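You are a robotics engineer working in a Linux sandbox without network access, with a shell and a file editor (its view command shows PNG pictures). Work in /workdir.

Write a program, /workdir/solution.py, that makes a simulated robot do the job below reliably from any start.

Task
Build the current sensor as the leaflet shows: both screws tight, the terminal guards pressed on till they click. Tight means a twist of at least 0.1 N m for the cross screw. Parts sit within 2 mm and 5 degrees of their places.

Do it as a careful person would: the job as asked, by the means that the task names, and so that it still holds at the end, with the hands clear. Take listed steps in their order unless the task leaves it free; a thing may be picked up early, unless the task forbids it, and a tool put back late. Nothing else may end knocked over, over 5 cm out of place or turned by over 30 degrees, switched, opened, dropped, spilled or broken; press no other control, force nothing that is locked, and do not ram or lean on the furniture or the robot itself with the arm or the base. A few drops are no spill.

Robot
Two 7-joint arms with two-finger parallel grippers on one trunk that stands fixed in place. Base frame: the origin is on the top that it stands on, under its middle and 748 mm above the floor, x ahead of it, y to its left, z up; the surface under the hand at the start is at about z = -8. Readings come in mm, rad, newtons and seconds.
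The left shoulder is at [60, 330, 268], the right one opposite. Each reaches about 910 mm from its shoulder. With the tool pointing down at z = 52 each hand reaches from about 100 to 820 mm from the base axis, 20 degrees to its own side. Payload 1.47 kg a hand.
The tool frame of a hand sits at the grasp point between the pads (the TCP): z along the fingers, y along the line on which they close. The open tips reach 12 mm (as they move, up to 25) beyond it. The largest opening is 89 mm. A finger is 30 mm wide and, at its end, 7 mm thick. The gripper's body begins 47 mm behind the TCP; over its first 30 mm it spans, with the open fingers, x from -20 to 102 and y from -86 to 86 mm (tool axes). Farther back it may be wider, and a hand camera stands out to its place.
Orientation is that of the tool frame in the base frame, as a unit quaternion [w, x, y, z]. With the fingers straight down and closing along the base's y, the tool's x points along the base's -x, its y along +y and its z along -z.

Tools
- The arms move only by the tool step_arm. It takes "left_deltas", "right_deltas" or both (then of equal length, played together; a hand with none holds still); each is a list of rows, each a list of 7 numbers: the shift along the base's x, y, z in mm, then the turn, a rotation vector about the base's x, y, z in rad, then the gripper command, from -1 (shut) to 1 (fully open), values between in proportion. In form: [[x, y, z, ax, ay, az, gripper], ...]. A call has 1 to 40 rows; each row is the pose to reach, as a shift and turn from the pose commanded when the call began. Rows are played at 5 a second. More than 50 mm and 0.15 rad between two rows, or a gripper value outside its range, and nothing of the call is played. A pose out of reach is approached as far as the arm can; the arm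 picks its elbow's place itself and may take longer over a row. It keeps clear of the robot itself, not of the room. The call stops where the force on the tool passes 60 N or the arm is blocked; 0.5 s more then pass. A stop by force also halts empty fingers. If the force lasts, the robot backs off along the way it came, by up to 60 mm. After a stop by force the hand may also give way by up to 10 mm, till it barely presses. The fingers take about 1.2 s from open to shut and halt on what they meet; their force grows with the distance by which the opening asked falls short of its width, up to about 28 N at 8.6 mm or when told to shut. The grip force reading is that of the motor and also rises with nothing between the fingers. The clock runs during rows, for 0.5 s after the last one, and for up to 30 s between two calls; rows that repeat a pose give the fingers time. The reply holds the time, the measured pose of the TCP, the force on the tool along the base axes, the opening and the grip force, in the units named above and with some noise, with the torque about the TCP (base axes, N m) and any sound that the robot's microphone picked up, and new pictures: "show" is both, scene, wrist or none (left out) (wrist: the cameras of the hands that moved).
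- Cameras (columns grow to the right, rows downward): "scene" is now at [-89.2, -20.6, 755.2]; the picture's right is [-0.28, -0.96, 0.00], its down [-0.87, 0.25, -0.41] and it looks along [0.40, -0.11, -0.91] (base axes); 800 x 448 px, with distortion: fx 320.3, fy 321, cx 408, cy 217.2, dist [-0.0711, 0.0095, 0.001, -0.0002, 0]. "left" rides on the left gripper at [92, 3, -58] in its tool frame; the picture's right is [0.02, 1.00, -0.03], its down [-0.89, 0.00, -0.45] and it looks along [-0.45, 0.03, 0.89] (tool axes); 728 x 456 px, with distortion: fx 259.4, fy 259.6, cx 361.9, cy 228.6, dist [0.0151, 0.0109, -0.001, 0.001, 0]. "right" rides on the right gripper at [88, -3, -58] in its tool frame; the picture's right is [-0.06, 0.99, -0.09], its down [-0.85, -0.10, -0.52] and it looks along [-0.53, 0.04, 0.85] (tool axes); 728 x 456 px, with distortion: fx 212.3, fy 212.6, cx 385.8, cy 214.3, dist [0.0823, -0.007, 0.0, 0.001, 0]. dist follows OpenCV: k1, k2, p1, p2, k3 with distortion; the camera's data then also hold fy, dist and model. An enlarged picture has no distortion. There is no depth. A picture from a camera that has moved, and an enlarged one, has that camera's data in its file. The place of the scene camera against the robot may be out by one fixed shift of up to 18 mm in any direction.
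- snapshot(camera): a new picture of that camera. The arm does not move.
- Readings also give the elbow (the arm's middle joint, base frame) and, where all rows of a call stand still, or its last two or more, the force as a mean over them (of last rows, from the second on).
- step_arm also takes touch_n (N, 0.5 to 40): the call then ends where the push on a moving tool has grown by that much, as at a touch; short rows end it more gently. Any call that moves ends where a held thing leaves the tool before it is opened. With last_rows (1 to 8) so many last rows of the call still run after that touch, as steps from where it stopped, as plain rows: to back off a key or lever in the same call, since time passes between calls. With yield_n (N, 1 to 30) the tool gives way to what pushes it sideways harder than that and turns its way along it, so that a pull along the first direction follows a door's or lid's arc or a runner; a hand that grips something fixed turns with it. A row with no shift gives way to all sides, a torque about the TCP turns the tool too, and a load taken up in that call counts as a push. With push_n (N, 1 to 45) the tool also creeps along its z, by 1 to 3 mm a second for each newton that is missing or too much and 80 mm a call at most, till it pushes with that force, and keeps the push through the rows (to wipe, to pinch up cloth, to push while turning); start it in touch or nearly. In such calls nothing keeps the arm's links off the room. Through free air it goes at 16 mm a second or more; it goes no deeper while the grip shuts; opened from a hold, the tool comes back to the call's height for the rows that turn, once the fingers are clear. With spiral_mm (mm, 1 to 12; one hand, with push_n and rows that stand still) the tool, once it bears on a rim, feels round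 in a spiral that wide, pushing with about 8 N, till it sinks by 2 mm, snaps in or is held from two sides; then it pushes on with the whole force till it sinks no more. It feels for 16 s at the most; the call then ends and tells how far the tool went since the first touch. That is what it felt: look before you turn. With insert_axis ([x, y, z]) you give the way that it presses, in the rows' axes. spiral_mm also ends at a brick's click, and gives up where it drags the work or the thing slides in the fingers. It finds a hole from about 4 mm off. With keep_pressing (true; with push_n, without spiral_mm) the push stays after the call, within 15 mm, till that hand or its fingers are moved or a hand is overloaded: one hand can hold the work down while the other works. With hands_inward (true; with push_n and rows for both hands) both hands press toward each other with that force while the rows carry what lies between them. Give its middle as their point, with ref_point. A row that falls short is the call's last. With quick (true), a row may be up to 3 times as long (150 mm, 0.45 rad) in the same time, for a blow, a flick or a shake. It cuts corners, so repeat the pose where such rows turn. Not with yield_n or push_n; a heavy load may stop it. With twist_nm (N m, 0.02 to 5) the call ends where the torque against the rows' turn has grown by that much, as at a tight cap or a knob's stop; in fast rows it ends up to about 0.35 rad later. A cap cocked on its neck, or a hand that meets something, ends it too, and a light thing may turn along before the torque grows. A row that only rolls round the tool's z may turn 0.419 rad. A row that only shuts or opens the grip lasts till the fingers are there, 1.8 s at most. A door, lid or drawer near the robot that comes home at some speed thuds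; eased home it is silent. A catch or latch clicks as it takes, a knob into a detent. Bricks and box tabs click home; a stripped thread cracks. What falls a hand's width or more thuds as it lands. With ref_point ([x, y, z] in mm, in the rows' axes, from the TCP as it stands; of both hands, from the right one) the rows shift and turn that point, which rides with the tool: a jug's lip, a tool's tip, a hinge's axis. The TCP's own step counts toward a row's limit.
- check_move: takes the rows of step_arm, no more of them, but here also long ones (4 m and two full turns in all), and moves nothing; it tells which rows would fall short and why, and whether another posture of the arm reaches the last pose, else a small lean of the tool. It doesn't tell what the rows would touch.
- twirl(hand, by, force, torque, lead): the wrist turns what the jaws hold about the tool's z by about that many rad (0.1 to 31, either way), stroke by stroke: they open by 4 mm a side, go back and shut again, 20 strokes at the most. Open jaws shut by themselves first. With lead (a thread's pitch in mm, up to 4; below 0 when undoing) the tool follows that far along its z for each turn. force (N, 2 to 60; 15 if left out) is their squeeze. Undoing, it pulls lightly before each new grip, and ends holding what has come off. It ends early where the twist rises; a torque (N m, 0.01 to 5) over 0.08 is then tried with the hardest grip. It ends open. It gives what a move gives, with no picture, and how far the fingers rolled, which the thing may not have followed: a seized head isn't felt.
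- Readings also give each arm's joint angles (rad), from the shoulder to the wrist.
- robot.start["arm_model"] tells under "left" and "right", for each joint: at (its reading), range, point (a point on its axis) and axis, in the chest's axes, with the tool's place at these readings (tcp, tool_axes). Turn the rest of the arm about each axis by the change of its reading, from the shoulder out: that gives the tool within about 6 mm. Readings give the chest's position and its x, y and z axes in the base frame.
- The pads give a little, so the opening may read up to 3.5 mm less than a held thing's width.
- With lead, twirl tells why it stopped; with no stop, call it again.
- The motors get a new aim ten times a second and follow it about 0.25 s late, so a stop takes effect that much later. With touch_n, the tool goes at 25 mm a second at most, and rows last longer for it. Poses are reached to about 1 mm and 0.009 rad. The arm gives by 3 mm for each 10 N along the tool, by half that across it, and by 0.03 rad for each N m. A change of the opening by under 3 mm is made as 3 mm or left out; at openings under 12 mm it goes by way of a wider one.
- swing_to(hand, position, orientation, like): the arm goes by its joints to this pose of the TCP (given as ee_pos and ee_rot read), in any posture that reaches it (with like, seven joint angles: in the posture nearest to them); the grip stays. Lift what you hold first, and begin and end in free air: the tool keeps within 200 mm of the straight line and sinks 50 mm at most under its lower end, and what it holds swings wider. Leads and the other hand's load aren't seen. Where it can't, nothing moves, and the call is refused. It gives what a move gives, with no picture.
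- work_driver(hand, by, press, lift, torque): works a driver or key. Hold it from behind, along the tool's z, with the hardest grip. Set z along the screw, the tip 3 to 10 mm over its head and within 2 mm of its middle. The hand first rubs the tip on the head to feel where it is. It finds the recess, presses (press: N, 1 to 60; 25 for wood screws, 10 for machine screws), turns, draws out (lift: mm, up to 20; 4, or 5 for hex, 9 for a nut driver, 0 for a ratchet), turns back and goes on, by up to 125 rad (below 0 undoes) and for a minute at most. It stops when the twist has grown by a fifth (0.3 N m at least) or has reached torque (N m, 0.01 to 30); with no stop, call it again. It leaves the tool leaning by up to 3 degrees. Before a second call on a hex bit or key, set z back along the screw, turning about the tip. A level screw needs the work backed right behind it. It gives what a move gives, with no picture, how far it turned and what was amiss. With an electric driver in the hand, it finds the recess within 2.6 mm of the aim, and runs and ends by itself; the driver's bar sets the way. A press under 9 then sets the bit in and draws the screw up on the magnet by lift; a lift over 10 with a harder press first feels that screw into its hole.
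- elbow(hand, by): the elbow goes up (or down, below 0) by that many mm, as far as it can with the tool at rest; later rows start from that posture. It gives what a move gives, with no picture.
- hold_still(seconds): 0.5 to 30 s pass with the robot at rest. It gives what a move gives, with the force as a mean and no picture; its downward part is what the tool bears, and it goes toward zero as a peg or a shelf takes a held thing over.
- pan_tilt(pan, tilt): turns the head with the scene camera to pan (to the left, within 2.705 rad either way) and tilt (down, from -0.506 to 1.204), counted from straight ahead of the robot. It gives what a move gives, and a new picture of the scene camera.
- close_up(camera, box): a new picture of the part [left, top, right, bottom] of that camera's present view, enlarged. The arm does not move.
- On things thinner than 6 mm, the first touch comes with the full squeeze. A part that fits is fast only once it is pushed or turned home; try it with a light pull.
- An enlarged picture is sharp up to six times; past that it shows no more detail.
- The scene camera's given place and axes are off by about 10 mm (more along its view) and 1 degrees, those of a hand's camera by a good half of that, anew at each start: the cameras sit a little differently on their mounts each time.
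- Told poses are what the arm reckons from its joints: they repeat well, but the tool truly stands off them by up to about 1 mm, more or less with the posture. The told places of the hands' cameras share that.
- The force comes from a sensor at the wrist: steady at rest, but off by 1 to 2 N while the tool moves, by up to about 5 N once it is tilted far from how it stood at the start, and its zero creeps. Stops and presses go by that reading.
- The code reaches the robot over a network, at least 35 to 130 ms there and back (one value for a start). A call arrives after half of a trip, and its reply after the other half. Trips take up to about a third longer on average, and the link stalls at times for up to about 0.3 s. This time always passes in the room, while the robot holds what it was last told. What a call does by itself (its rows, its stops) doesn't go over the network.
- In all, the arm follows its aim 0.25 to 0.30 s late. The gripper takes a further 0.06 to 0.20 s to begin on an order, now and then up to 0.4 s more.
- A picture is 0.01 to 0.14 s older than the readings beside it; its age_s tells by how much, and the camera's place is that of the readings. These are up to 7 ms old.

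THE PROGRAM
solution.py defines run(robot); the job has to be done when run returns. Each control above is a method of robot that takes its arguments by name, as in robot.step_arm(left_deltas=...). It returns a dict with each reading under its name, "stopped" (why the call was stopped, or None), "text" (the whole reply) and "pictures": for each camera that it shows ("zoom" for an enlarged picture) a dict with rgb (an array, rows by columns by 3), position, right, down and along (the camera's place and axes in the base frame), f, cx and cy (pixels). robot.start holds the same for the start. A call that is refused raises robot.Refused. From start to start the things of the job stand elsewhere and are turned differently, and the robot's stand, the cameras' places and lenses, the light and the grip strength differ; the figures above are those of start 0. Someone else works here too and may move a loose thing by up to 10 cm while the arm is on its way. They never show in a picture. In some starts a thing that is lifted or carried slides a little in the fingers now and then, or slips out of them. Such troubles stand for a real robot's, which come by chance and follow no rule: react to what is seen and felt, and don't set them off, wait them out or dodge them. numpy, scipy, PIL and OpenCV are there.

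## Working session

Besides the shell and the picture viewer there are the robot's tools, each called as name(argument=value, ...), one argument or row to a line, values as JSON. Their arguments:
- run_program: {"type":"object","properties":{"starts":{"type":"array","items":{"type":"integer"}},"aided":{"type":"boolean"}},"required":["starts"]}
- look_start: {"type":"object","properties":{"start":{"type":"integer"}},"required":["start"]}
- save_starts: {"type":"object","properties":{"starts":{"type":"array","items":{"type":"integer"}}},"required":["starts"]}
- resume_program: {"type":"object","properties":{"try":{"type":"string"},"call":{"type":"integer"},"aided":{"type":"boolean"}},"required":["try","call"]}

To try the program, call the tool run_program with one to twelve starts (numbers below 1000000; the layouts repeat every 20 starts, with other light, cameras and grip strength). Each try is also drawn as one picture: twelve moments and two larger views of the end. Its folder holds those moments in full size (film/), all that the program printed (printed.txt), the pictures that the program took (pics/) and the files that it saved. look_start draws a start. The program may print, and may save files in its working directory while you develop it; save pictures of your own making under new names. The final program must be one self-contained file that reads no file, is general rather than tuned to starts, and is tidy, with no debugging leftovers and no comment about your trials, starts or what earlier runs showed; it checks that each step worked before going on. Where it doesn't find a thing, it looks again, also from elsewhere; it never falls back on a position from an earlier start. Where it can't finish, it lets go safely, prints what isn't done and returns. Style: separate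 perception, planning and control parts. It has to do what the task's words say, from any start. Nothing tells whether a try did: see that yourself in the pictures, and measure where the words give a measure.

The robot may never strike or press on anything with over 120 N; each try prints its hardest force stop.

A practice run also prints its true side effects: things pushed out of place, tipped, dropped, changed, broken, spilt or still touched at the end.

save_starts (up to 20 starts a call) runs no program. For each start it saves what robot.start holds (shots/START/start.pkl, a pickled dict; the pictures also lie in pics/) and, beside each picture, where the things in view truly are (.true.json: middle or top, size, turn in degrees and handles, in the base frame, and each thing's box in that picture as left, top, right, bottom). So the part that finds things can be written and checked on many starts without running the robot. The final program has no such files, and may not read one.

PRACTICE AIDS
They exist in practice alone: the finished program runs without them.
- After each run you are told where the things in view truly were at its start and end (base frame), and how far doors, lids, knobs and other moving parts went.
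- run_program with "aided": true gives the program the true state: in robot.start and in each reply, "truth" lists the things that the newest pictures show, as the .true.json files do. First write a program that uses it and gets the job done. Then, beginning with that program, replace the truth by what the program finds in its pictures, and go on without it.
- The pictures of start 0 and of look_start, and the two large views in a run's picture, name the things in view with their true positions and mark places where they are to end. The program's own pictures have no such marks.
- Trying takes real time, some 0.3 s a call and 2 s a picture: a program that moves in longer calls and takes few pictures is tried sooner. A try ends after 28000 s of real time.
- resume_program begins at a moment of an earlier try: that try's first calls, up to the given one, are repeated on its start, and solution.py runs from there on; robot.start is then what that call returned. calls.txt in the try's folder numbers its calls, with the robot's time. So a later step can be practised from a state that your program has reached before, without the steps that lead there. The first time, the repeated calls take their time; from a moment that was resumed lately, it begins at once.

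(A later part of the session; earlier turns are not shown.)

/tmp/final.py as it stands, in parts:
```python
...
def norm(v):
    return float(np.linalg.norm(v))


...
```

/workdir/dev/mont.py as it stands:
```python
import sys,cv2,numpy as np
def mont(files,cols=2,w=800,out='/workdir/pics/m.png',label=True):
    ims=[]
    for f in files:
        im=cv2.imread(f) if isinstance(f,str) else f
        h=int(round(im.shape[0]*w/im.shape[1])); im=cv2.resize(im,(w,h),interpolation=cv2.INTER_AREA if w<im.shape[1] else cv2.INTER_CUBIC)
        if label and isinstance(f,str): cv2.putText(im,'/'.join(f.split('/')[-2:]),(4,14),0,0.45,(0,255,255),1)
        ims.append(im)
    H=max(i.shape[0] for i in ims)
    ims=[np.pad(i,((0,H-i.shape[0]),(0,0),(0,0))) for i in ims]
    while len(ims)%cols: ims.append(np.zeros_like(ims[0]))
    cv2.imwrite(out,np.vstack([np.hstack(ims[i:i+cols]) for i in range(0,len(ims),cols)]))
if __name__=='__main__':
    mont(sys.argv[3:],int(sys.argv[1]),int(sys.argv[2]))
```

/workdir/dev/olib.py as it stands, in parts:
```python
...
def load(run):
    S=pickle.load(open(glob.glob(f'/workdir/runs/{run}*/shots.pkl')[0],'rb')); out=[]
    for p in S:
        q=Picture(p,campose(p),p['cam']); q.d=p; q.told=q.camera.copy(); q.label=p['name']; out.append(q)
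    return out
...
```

```bash
cd /workdir && python3 dev/ends.py 071; ls runs/071_start632 runs/071_start632/film; cat dev/ends.py
```

```text
runs/071_start632:
calls.txt
film
film.png
pics
printed.txt
solution.py

runs/071_start632/film:
00_0s.png
01_28s.png
02_112s.png
03_157s.png
04_253s.png
05_358s.png
06_557s.png
07_771s.png
08_1038s.png
09_1251s.png
10_1518s.png
11_1753s.png
# ends.py RUN : last hand picture of every start
import sys,glob,cv2; sys.path.insert(0,'/workdir/dev')
from mont import mont
ims=[]
for d in sorted(glob.glob(f'/workdir/runs/{sys.argv[1]}_*')):
    f=max(glob.glob(d+'/pics/*_zoom.png'),key=lambda f:int(f.split('/')[-1].split('_')[0])); im=cv2.imread(f)
    cv2.putText(im,d.split('start')[1]+' #'+f.split('/')[-1].split('_')[0],(6,36),0,1.2,(0,255,255),2); ims.append(im)
mont(ims,4,320)
```

View /workdir/pics/m.png

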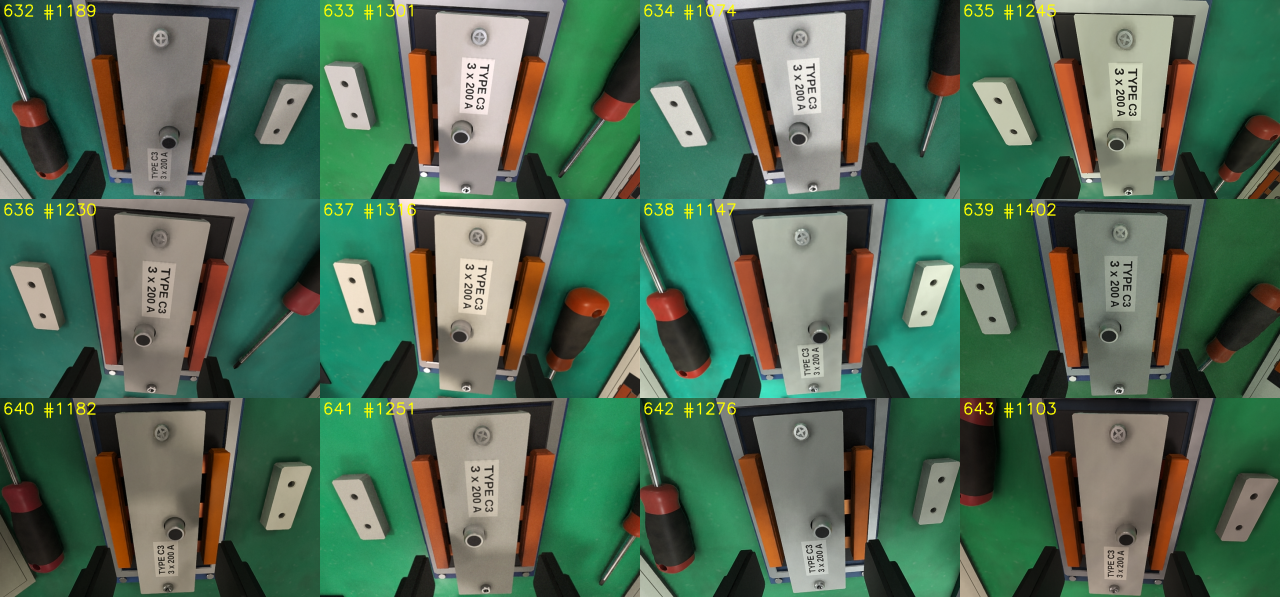

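```bash
cd /workdir; head -5 runs/071_start632/calls.txt; tail -5 runs/071_start632/calls.txt; awk '{print $2,$3,$4}' runs/071_start632/calls.txt | head -3; for d in runs/071_start*; do echo $d $(grep -ci "snap" $d/calls.txt) $(grep -ci "torque" $d/calls.txt) $(grep -ci "left the\|leaves\|thud" $d/calls.txt); cmp $d/solution.py solution.py; cat $d/printed.txt; done; python3 -c "
import cv2;print(cv2.imread('runs/071_start632/film.png').shape, cv2.imread('runs/071_start632/film/11_1753s.png').shape)"
```

```text
1 1.2 s pan_tilt
2 4.5 s swing_to
3 8.4 s swing_to
4 8.5 s close_up
5 8.6 s close_up
1130 1748.3 s step_arm
1131 1749.0 s step_arm
1132 1749.1 s close_up
1133 1750.2 s step_arm
1134 1752.9 s swing_to
1.2 s pan_tilt
4.5 s swing_to
8.4 s swing_to
runs/071_start632 6 0 0
The current sensor is built.
runs/071_start633 5 0 0
The current sensor is built.
runs/071_start634 3 0 0
The current sensor is built.
runs/071_start635 6 0 0
The current sensor is built.
runs/071_start636 6 0 0
The current sensor is built.
runs/071_start637 6 0 0
The current sensor is built.
runs/071_start638 3 0 0
The current sensor is built.
runs/071_start639 5 0 0
The current sensor is built.
runs/071_start640 3 0 0
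The current sensor is built.
runs/071_start641 4 0 0
The current sensor is built.
runs/071_start642 4 0 0
The current sensor is built.
runs/071_start643 5 0 0
The current sensor is built.
(1000, 1280, 3) (400, 640, 3)
```

View /workdir/runs/071_start632/film.png

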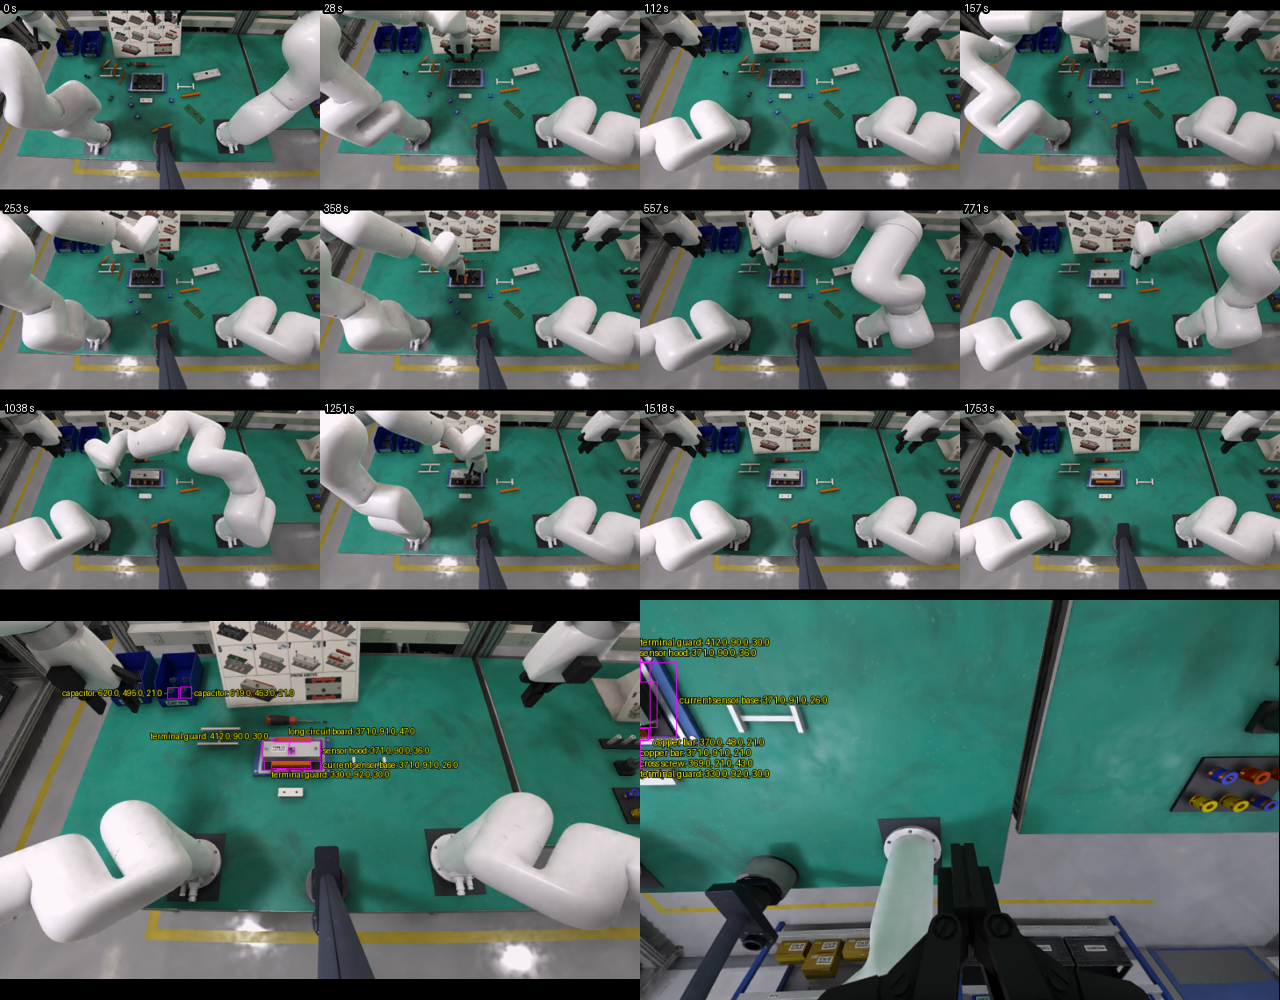

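```bash
cd /workdir && cmp solution.py dev/final_071.py && python3 - <<'E'
import cv2,glob,numpy as np
ds=sorted(glob.glob('runs/071_start*'))
ims=[]
for d in ds:
    im=cv2.imread(sorted(glob.glob(d+'/film/11_*'))[0])
    cv2.putText(im,d[-3:],(6,20),0,.7,(0,255,255),2); ims.append(im)
for k in (0,1):
    s=ims[6*k:6*k+6]
    cv2.imwrite(f'pics/end071_{k}.png',np.vstack([np.hstack(s[i:i+2]) for i in (0,2,4)]))
E
grep -n "heard\|twist_nm\|TIGHT" solution.py
```

```text
2214:        self.heard = ""
2225:        self.heard += str(reply.get("heard", ""))
3038:    return "snap" in rig.heard or "click" in rig.heard
3048:        rig.heard = ""
3160:    if "torque" not in (arm.play(poses, push_n=10, twist_nm=TWIST) or ""):
```

View /workdir/pics/end071_0.png

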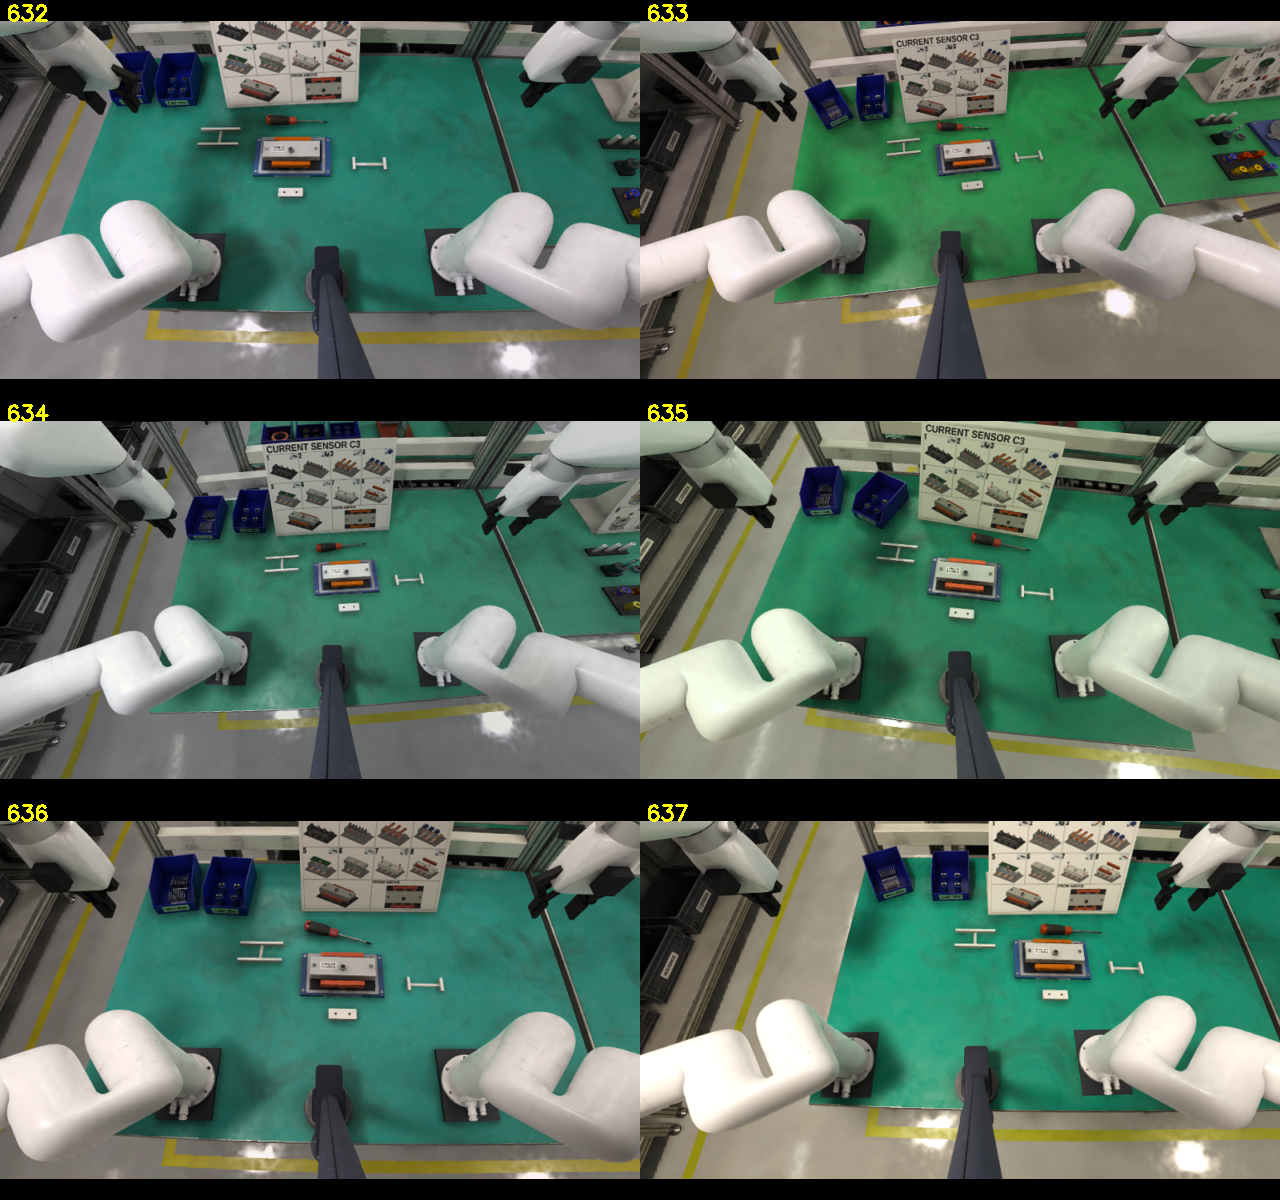

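View /workdir/pics/end071_1.png

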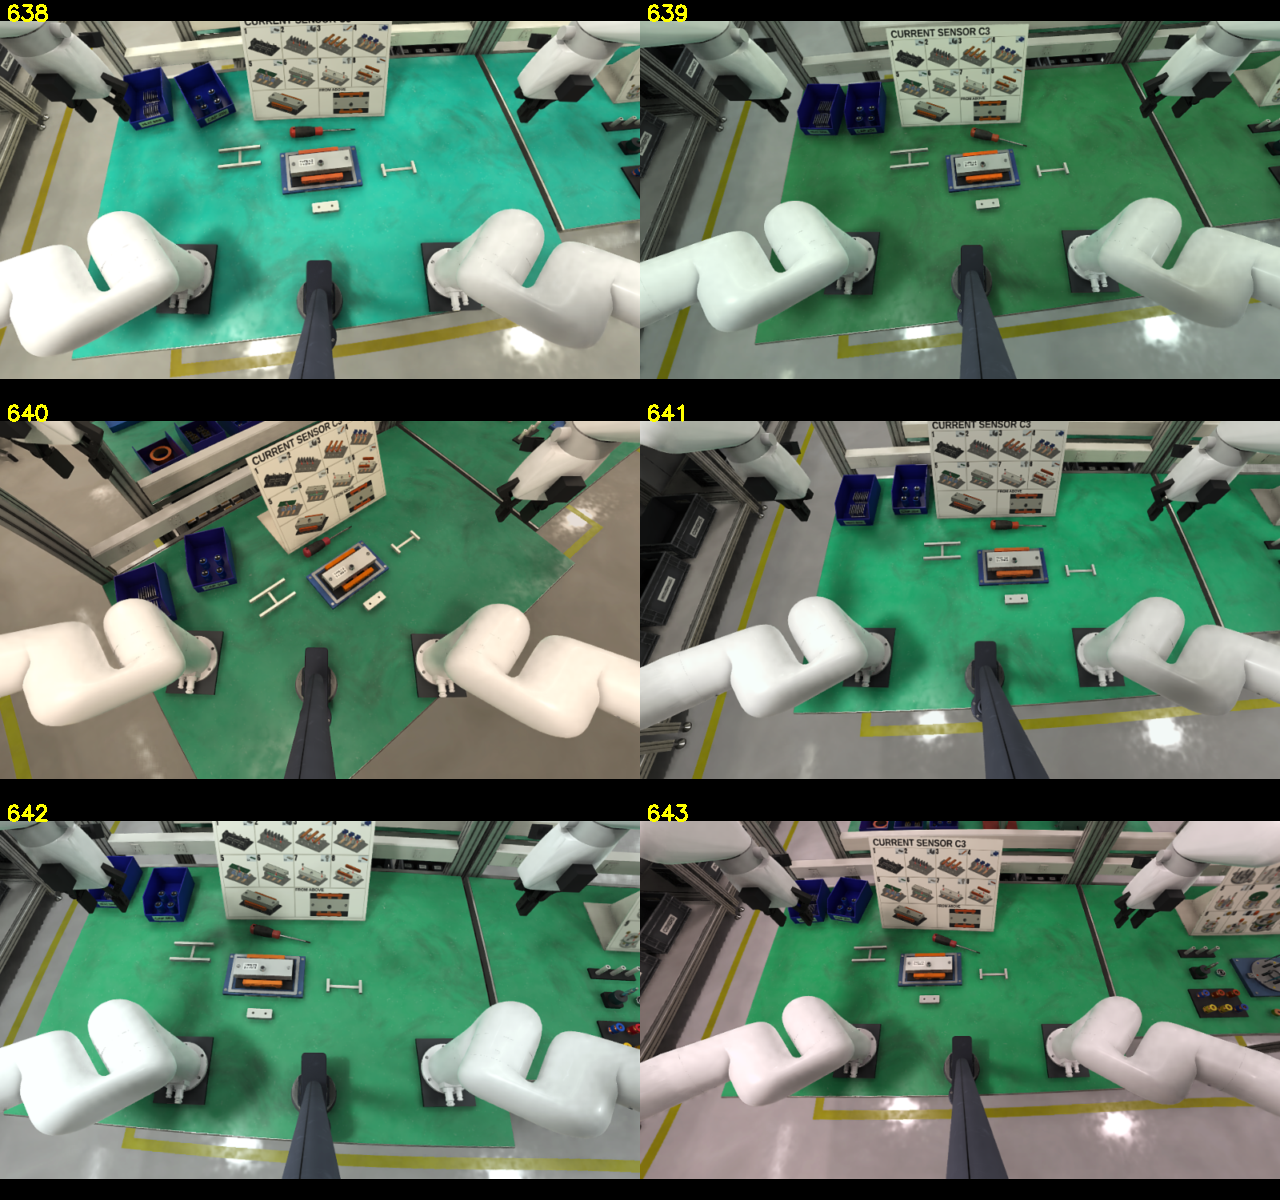

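```bash
cd /workdir && sed -n 3025,3070p solution.py; echo ...; sed -n 3150,3301p solution.py; grep -n "^TWIST" solution.py
```

```text
        height = arm.pose[2, 3] - tool[2, 3]
        for force in (14, 24, 34, 45) if met and height < 5 else ():
            if not clicked(rig):
                arm.play([arm.pose] * 12, push_n=force)
        arm.shift(50 * EZ, 12)
        if clicked(rig):
            return
        if not met or height >= 5:
            break
    raise unseat(guard)


def clicked(rig):
    return "snap" in rig.heard or "click" in rig.heard


def fit_part(rig, world, stage, number):
    """Brings a part to the stage's seat of this number, unless one sits there, and secures it."""
    seat = stage.seat(number, world.scale)
    if not world.fitted_at(stage.kind, seat):
        for below in underneath(stage, seat, world.scale):
            fit_part(rig, world, *below)
        plan = fetch(rig, world, stage.kind, functools.partial(plan_fitting, seat=seat))
        rig.heard = ""
        put_in(plan, stage, world)
    thing = world.fitted_at(stage.kind, seat)
    if not thing.secured:
        {SCREW: run_down, GUARD: press_home}.get(stage.kind, confirm)(rig, thing, world)
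        thing.secured = True


def gauge_hood(rig, world):
    """Measures how the screwed hood sits, so that it can stand for the base, which it hides."""
    hood = world.fitted(HOOD)[0]
    tools = [tool_down((0, 0, HOOD_TOP * world.scale + 40), yaw) for yaw in (0, np.pi)]
    arm, _ = come_over(rig, world, tools, FULL_GAP)
    pictures = pictures_around(arm, world.base, 6)
    hood.seat = find_hood_seat(pictures, hood, world)
    measure_base(arm, world)


def centre_sensor(rig, world):
    """Slides the sensor by its hood back to where the base stood, if the work has moved it in the fixture."""
    width = np.ptp(world.shape(HOOD).bounds[:, 1])
    holds = [Hold(tool_down((0, 0, HOOD_TOP * world.scale - 7), yaw), width) for yaw in (0, np.pi)]
    for _ in range(4):
...
def stroke(arm, screw, world):
    """Sets the bit into the screw's head and turns it once under pressure; tells whether the screw is tight."""
    for _ in range(4):
        way, _ = measure_tip(arm, screw, world)
        if norm(way[:2]) < 0.9 and way[2] > -7:
            break
        arm.shift(way + 4.5 * EZ, touch_n=3)
    arm.shift(-12 * EZ, touch_n=3)
    angles = [0, 0, 0, 0, *np.linspace(0, STROKE, 30), STROKE - 0.08, STROKE - 0.08]
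    poses = [swung(arm.pose, apply(arm.pose, held_tip(arm)), -angle * EZ) for angle in angles]
    if "torque" not in (arm.play(poses, push_n=10, twist_nm=TWIST) or ""):
        return False
    arm.shift(6 * EZ)
    way, height = measure_tip(arm, screw, world)
    return norm(way[:2]) < 3.5 and height < 2.5


def drive(arm, screw, world):
    """Turns a screw with the screwdriver till it is tight, while the other hand's camera watches."""
    def above(height, angle=0.0):
        place = screw.pose[:3, 3] + (HEAD_HEIGHT + height + norm(held_tip(arm))) * EZ
        return tool_down(place, yaw - angle) @ turn(np.cross(unit(held_tip(arm)), EZ))

    helper = arm.other
    helper.park()
    view, yaw = watching_pose(helper, screw.pose[:3, 3], world)
    yaw -= min((-QUARTER, QUARTER), key=lambda angle: arm.planner.effort(above(0, angle + STROKE / 2), 35))
    arm.travel(above(35), [above(0), above(0, STROKE)])
    arm.rest(1)
    measure_base(arm, world)
    helper.grip(FULL_GAP)
    helper.travel(view)
    for _ in range(24):
        creep(arm, above(0), (20, 14), touch=3.0)
        screw.tight = stroke(arm, screw, world)
        arm.shift(28 * EZ, 12)
        if screw.tight:
            return
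    raise Trouble("a screw does not get tight")


def tighten_screws(rig, world):
    slack = [screw for screw in world.fitted(SCREW) if not screw.tight]
    if slack:
        efforts = {planner.side: max(driving_effort(planner, screw) for screw in slack)
                   for planner in rig.planners.values()}
        giver = fetch(rig, world, DRIVER, functools.partial(plan_handing, efforts=efforts)).arm
        hand_over(giver)
        for screw in slack:
            drive(giver.other, screw, world)


def return_driver(rig, world):
    """Makes sure that the screwdriver lies where it was taken from."""
    survey(rig, world)
    driver, home = locate(rig, world, DRIVER)[0], Thing(DRIVER, world.shape(DRIVER), world.homes[DRIVER])
    if norm(driver.centre - home.centre) > 25 or abs(wrap(bearing(driver) - bearing(home))) > 0.25:
        lay_down(fetch(rig, world, DRIVER, plan_returning).arm, world, home.pose)


# ----------------------------------------------------------------------------------------------
# The job as a whole
# ----------------------------------------------------------------------------------------------

def prepare(rig, world):
    """Finds the fixture and calibrates the cameras on it."""
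    rig.turn_head(0.0, 1.15)
    world.fixture.pose = world.base.pose = pose((350, 0, world.table + PLATE_THICKNESS), rot(-QUARTER * EZ))
    for arm in sorted(rig.arms, key=lambda a: -abs(a.pose[1, 3])):
        arm.park()
    T = find_fixture(overview(rig), world, (100, -550), (700, 550), np.radians(np.arange(-180, 0, 4)), 3)
    if T is None:
        raise Trouble("the fixture is not to be seen")
    world.fixture.pose = world.base.pose = T
    for arm in rig.arms:
        calibrate_hand(arm, world)
        arm.park()
    calibrate_scene(rig.scene, world)
    world.base_home = world.base.pose


def free_hands(rig, world):
    """Lays down whatever the hands hold."""
    for arm in filter(holds_from_behind, rig.arms):
        hand_over(arm)
    for arm in rig.arms:
        if arm.load:
            lay_down(arm, world, world.homes[DRIVER] if arm.load.kind is DRIVER else None)


def persist(step, rig, world, tries=30, seconds=5400):
    """Does a step with free hands, and does it anew after trouble or after a picture that made no sense."""
    deadline = rig.reading["t"] + seconds
    for _ in range(tries):
        try:
            free_hands(rig, world)
            step(rig, world)
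            return
        except (Trouble, ValueError, cv2.error) as trouble:
            reason = str(trouble)
            if isinstance(trouble, Lost) and all(arm.load is not trouble.thing for arm in rig.arms):
                world.forget(trouble.thing)
        if rig.reading["t"] > deadline:
            break
    raise Trouble(reason)


def clear_hands(rig, _):
    for arm in rig.arms:
        arm.park()


def steps():
    """The steps of the job in their order, each with its name."""
    yield "finding the base", prepare
    for stage in STAGES:
        for number in range(stage.kind.count):
            yield f"{stage.kind.name} {number + 1}", functools.partial(fit_part, stage=stage, number=number)
        if stage.kind is SCREW:
            yield "tightening the screws", tighten_screws
            yield "putting the screwdriver back", return_driver
            yield "measuring the hood", gauge_hood
    yield "centring the sensor in the fixture", centre_sensor


def build(rig, world, to_do):
    try:
        while to_do:
            persist(to_do[0][1], rig, world)
            del to_do[0]
        print("The current sensor is built.")
    except Trouble as trouble:
        print(f"Gave up because {trouble}. Not done: {', '.join(name for name, _ in to_do)}.")


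def finish(rig, world):
    """Leaves the hands empty and clear; a load for which there is no better place is set straight down."""
    try:
        persist(clear_hands, rig, world)
    except Trouble as trouble:
        print(f"The hands could not be parked: {trouble}.")
        for arm in rig.arms:
            with contextlib.suppress(Trouble):
                if arm.load:
                    set_down(arm, shifted(arm.pose, (world.table - arm.pose[2, 3]) * EZ))


def run(robot):
    world = World()
    rig = Rig(robot, world)
    build(rig, world, list(steps()))
    finish(rig, world)
3088:TWIST, STROKE = 0.22, 2.6
```

```bash
cd /workdir && ls runs/071_start632/pics | wc -l; ls runs/071_start632/pics | sed -n 100,106p; f=$(ls runs/071_start632/pics/*_zoom.json 2>/dev/null | tail -1); [ -n "$f" ] && cat $f | head -c 800; cat dev/mont.py
```

```text
690
092_zoom.png
093_zoom.json
093_zoom.png
094_zoom.json
094_zoom.png
095_zoom.json
095_zoom.png
{"position": [404.8, 10.4, 190.2], "right": [-0.9997, 0.0109, -0.0208], "down": [-0.0018, 0.8468, 0.5319], "along": [0.0234, 0.5317, -0.8465], "f": 440.6, "cx": 216.4, "cy": 299.4, "age_s": 0.084}import sys,cv2,numpy as np
def mont(files,cols=2,w=800,out='/workdir/pics/m.png',label=True):
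    ims=[]
    for f in files:
        im=cv2.imread(f) if isinstance(f,str) else f
        h=int(round(im.shape[0]*w/im.shape[1])); im=cv2.resize(im,(w,h),interpolation=cv2.INTER_AREA if w<im.shape[1] else cv2.INTER_CUBIC)
        if label and isinstance(f,str): cv2.putText(im,'/'.join(f.split('/')[-2:]),(4,14),0,0.45,(0,255,255),1)
        ims.append(im)
    H=max(i.shape[0] for i in ims)
    ims=[np.pad(i,((0,H-i.shape[0]),(0,0),(0,0))) for i in ims]
    while len(ims)%cols: ims.append(np.zeros_like(ims[0]))
    cv2.imwrite(out,np.vstack([np.hstack(ims[i:i+cols]) for i in range(0,len(ims),cols)]))
if __name__=='__main__':
    mont(sys.argv[3:],int(sys.argv[1]),int(sys.argv[2]))
```

```bash
cd /workdir && python3 - <<'E'
import cv2,glob,json,numpy as np
# true end place of the middle bar: x, y, z, yaw of the row
B={632:(371,91,21,88),633:(380,-62,19,96),634:(345,-48,21,94),635:(329,-25,13,83),636:(352,-38,14,89),637:(362,-228,21,88),
638:(362,-3,14,97),639:(344,-38,17,96),640:(332,-92,15,128),641:(353,-94,20,93),642:(328,140,15,88),643:(347,110,14,91)}
out=[]
for s,(x,y,z,a) in B.items():
    u=np.array([np.cos(np.radians(a)),np.sin(np.radians(a)),0]); v=np.array([u[1],-u[0],0]); c=np.array([x,y,z+15.])
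    gx,gy=np.meshgrid(np.linspace(90,-90,426),np.linspace(55,-55,260))
    P=c+gx[...,None]*u+gy[...,None]*v
    best=(-1,None,None)
    for f in glob.glob(f'runs/071_start{s}/pics/*_zoom.json'):
        j=json.load(open(f)); p=np.array(j['position'])
        if p[2]>400: continue
        if np.linalg.norm((p-c)[:2])>220: continue
        D=P-p; Z=D@j['along']
        if Z.min()<10: continue
        U=(j['cx']+j['f']*(D@j['right'])/Z).astype('f'); V=(j['cy']+j['f']*(D@j['down'])/Z).astype('f')
        o=cv2.remap(cv2.imread(f[:-4]+'png'),U,V,cv2.INTER_LINEAR)
        h=cv2.cvtColor(o,cv2.COLOR_BGR2HSV); m=(h[...,0]>100)&(h[...,0]<125)&(h[...,1]>100)&(h[...,2]>45)
        sc=min(m[(abs(gx-k)<12)&(abs(gy)<12)].mean() for k in(-43,0,43))
        if sc>best[0]: best=(sc,o,f.split('/')[-1].split('_')[0])
    o=best[1]; cv2.putText(o,f'{s} #{best[2]}',(6,20),0,.6,(0,255,255),2); out.append(o); print(s,round(best[0],2),best[2])
cv2.imwrite('pics/inner071.png',np.vstack([np.hstack(out[i:i+3]) for i in range(0,12,3)]))
E
```

```text
632 0.4 530
633 0.55 543
634 0.59 499
635 0.34 507
636 0.49 606
637 0.4 631
638 0.57 560
639 0.41 592
640 0.36 640
641 0.61 639
642 0.53 670
643 0.47 560
```

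View /workdir/pics/inner071.png

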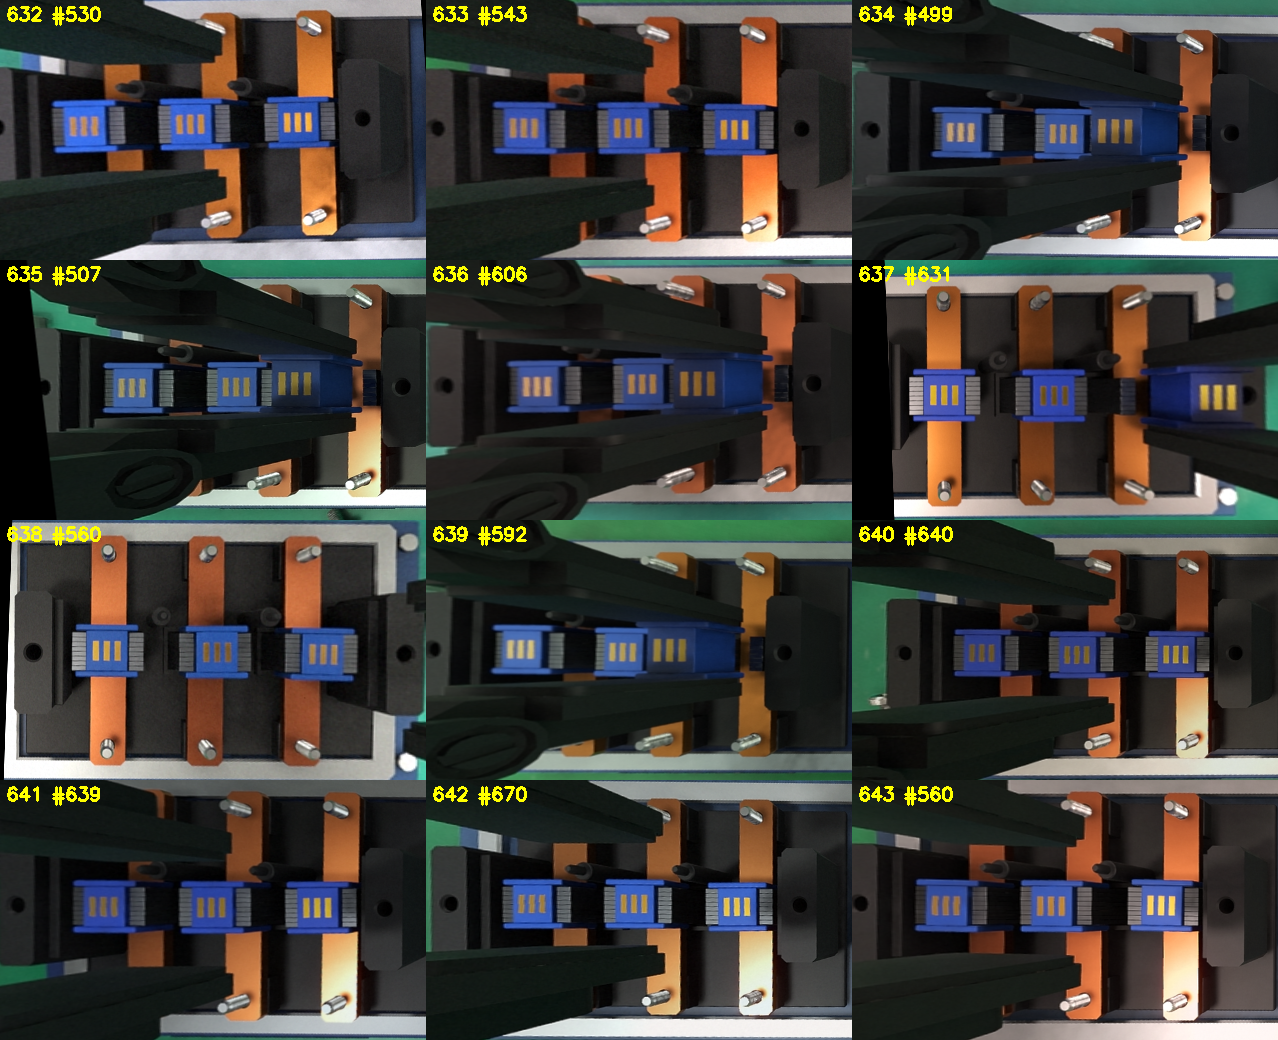

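```bash
cd /workdir && python3 - <<'E'
import cv2,glob,json,numpy as np
B={634:(345,-48,21,94,499),635:(329,-25,13,83,507),636:(352,-38,14,89,606),637:(362,-228,21,88,631),639:(344,-38,17,96,592)}
out=[]
for s,(x,y,z,a,n0) in B.items():
    u=np.array([np.cos(np.radians(a)),np.sin(np.radians(a)),0]); v=np.array([u[1],-u[0],0]); c=np.array([x,y,z+15.])
    gx,gy=np.meshgrid(np.linspace(90,-90,426),np.linspace(55,-55,260))
    P=c+gx[...,None]*u+gy[...,None]*v
    best=(-1,None)
    for f in glob.glob(f'runs/071_start{s}/pics/*_zoom.json'):
        n=int(f.split('/')[-1].split('_')[0])
        if not n0<n<n0+90: continue
        j=json.load(open(f)); p=np.array(j['position'])
        if p[2]>400 or np.linalg.norm((p-c)[:2])>220: continue
        D=P-p; Z=D@j['along']
        if Z.min()<10: continue
        U=(j['cx']+j['f']*(D@j['right'])/Z).astype('f'); V=(j['cy']+j['f']*(D@j['down'])/Z).astype('f')
        o=cv2.remap(cv2.imread(f[:-4]+'png'),U,V,cv2.INTER_LINEAR)
        h=cv2.cvtColor(o,cv2.COLOR_BGR2HSV); m=(h[...,0]>100)&(h[...,0]<125)&(h[...,1]>100)&(h[...,2]>45)
        sc=min(m[(abs(gx-k)<12)&(abs(gy)<12)].mean() for k in(-43,0,43))
        if sc>.2 and n>best[0]: best=(n,o)
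    o=best[1]; cv2.putText(o,f'{s} #{best[0]}',(6,20),0,.6,(0,255,255),2); out.append(o)
out.append(out[0]*0)
cv2.imwrite('pics/inner071b.png',np.vstack([np.hstack(out[i:i+3]) for i in range(0,6,3)]))
E
cmp solution.py runs/071_start643/solution.py && echo "solution.py is the tested file"; grep -nE "start [0-9]|trial|TODO|DEV|pickle|imwrite" solution.py | head
```

```text
solution.py is the tested file
```

View /workdir/pics/inner071b.png

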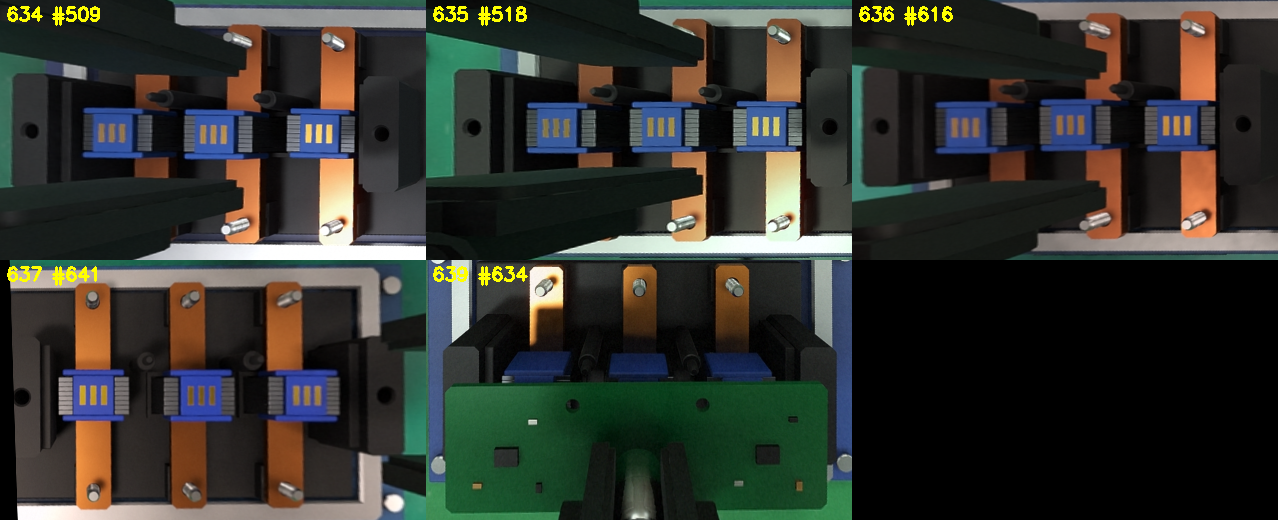

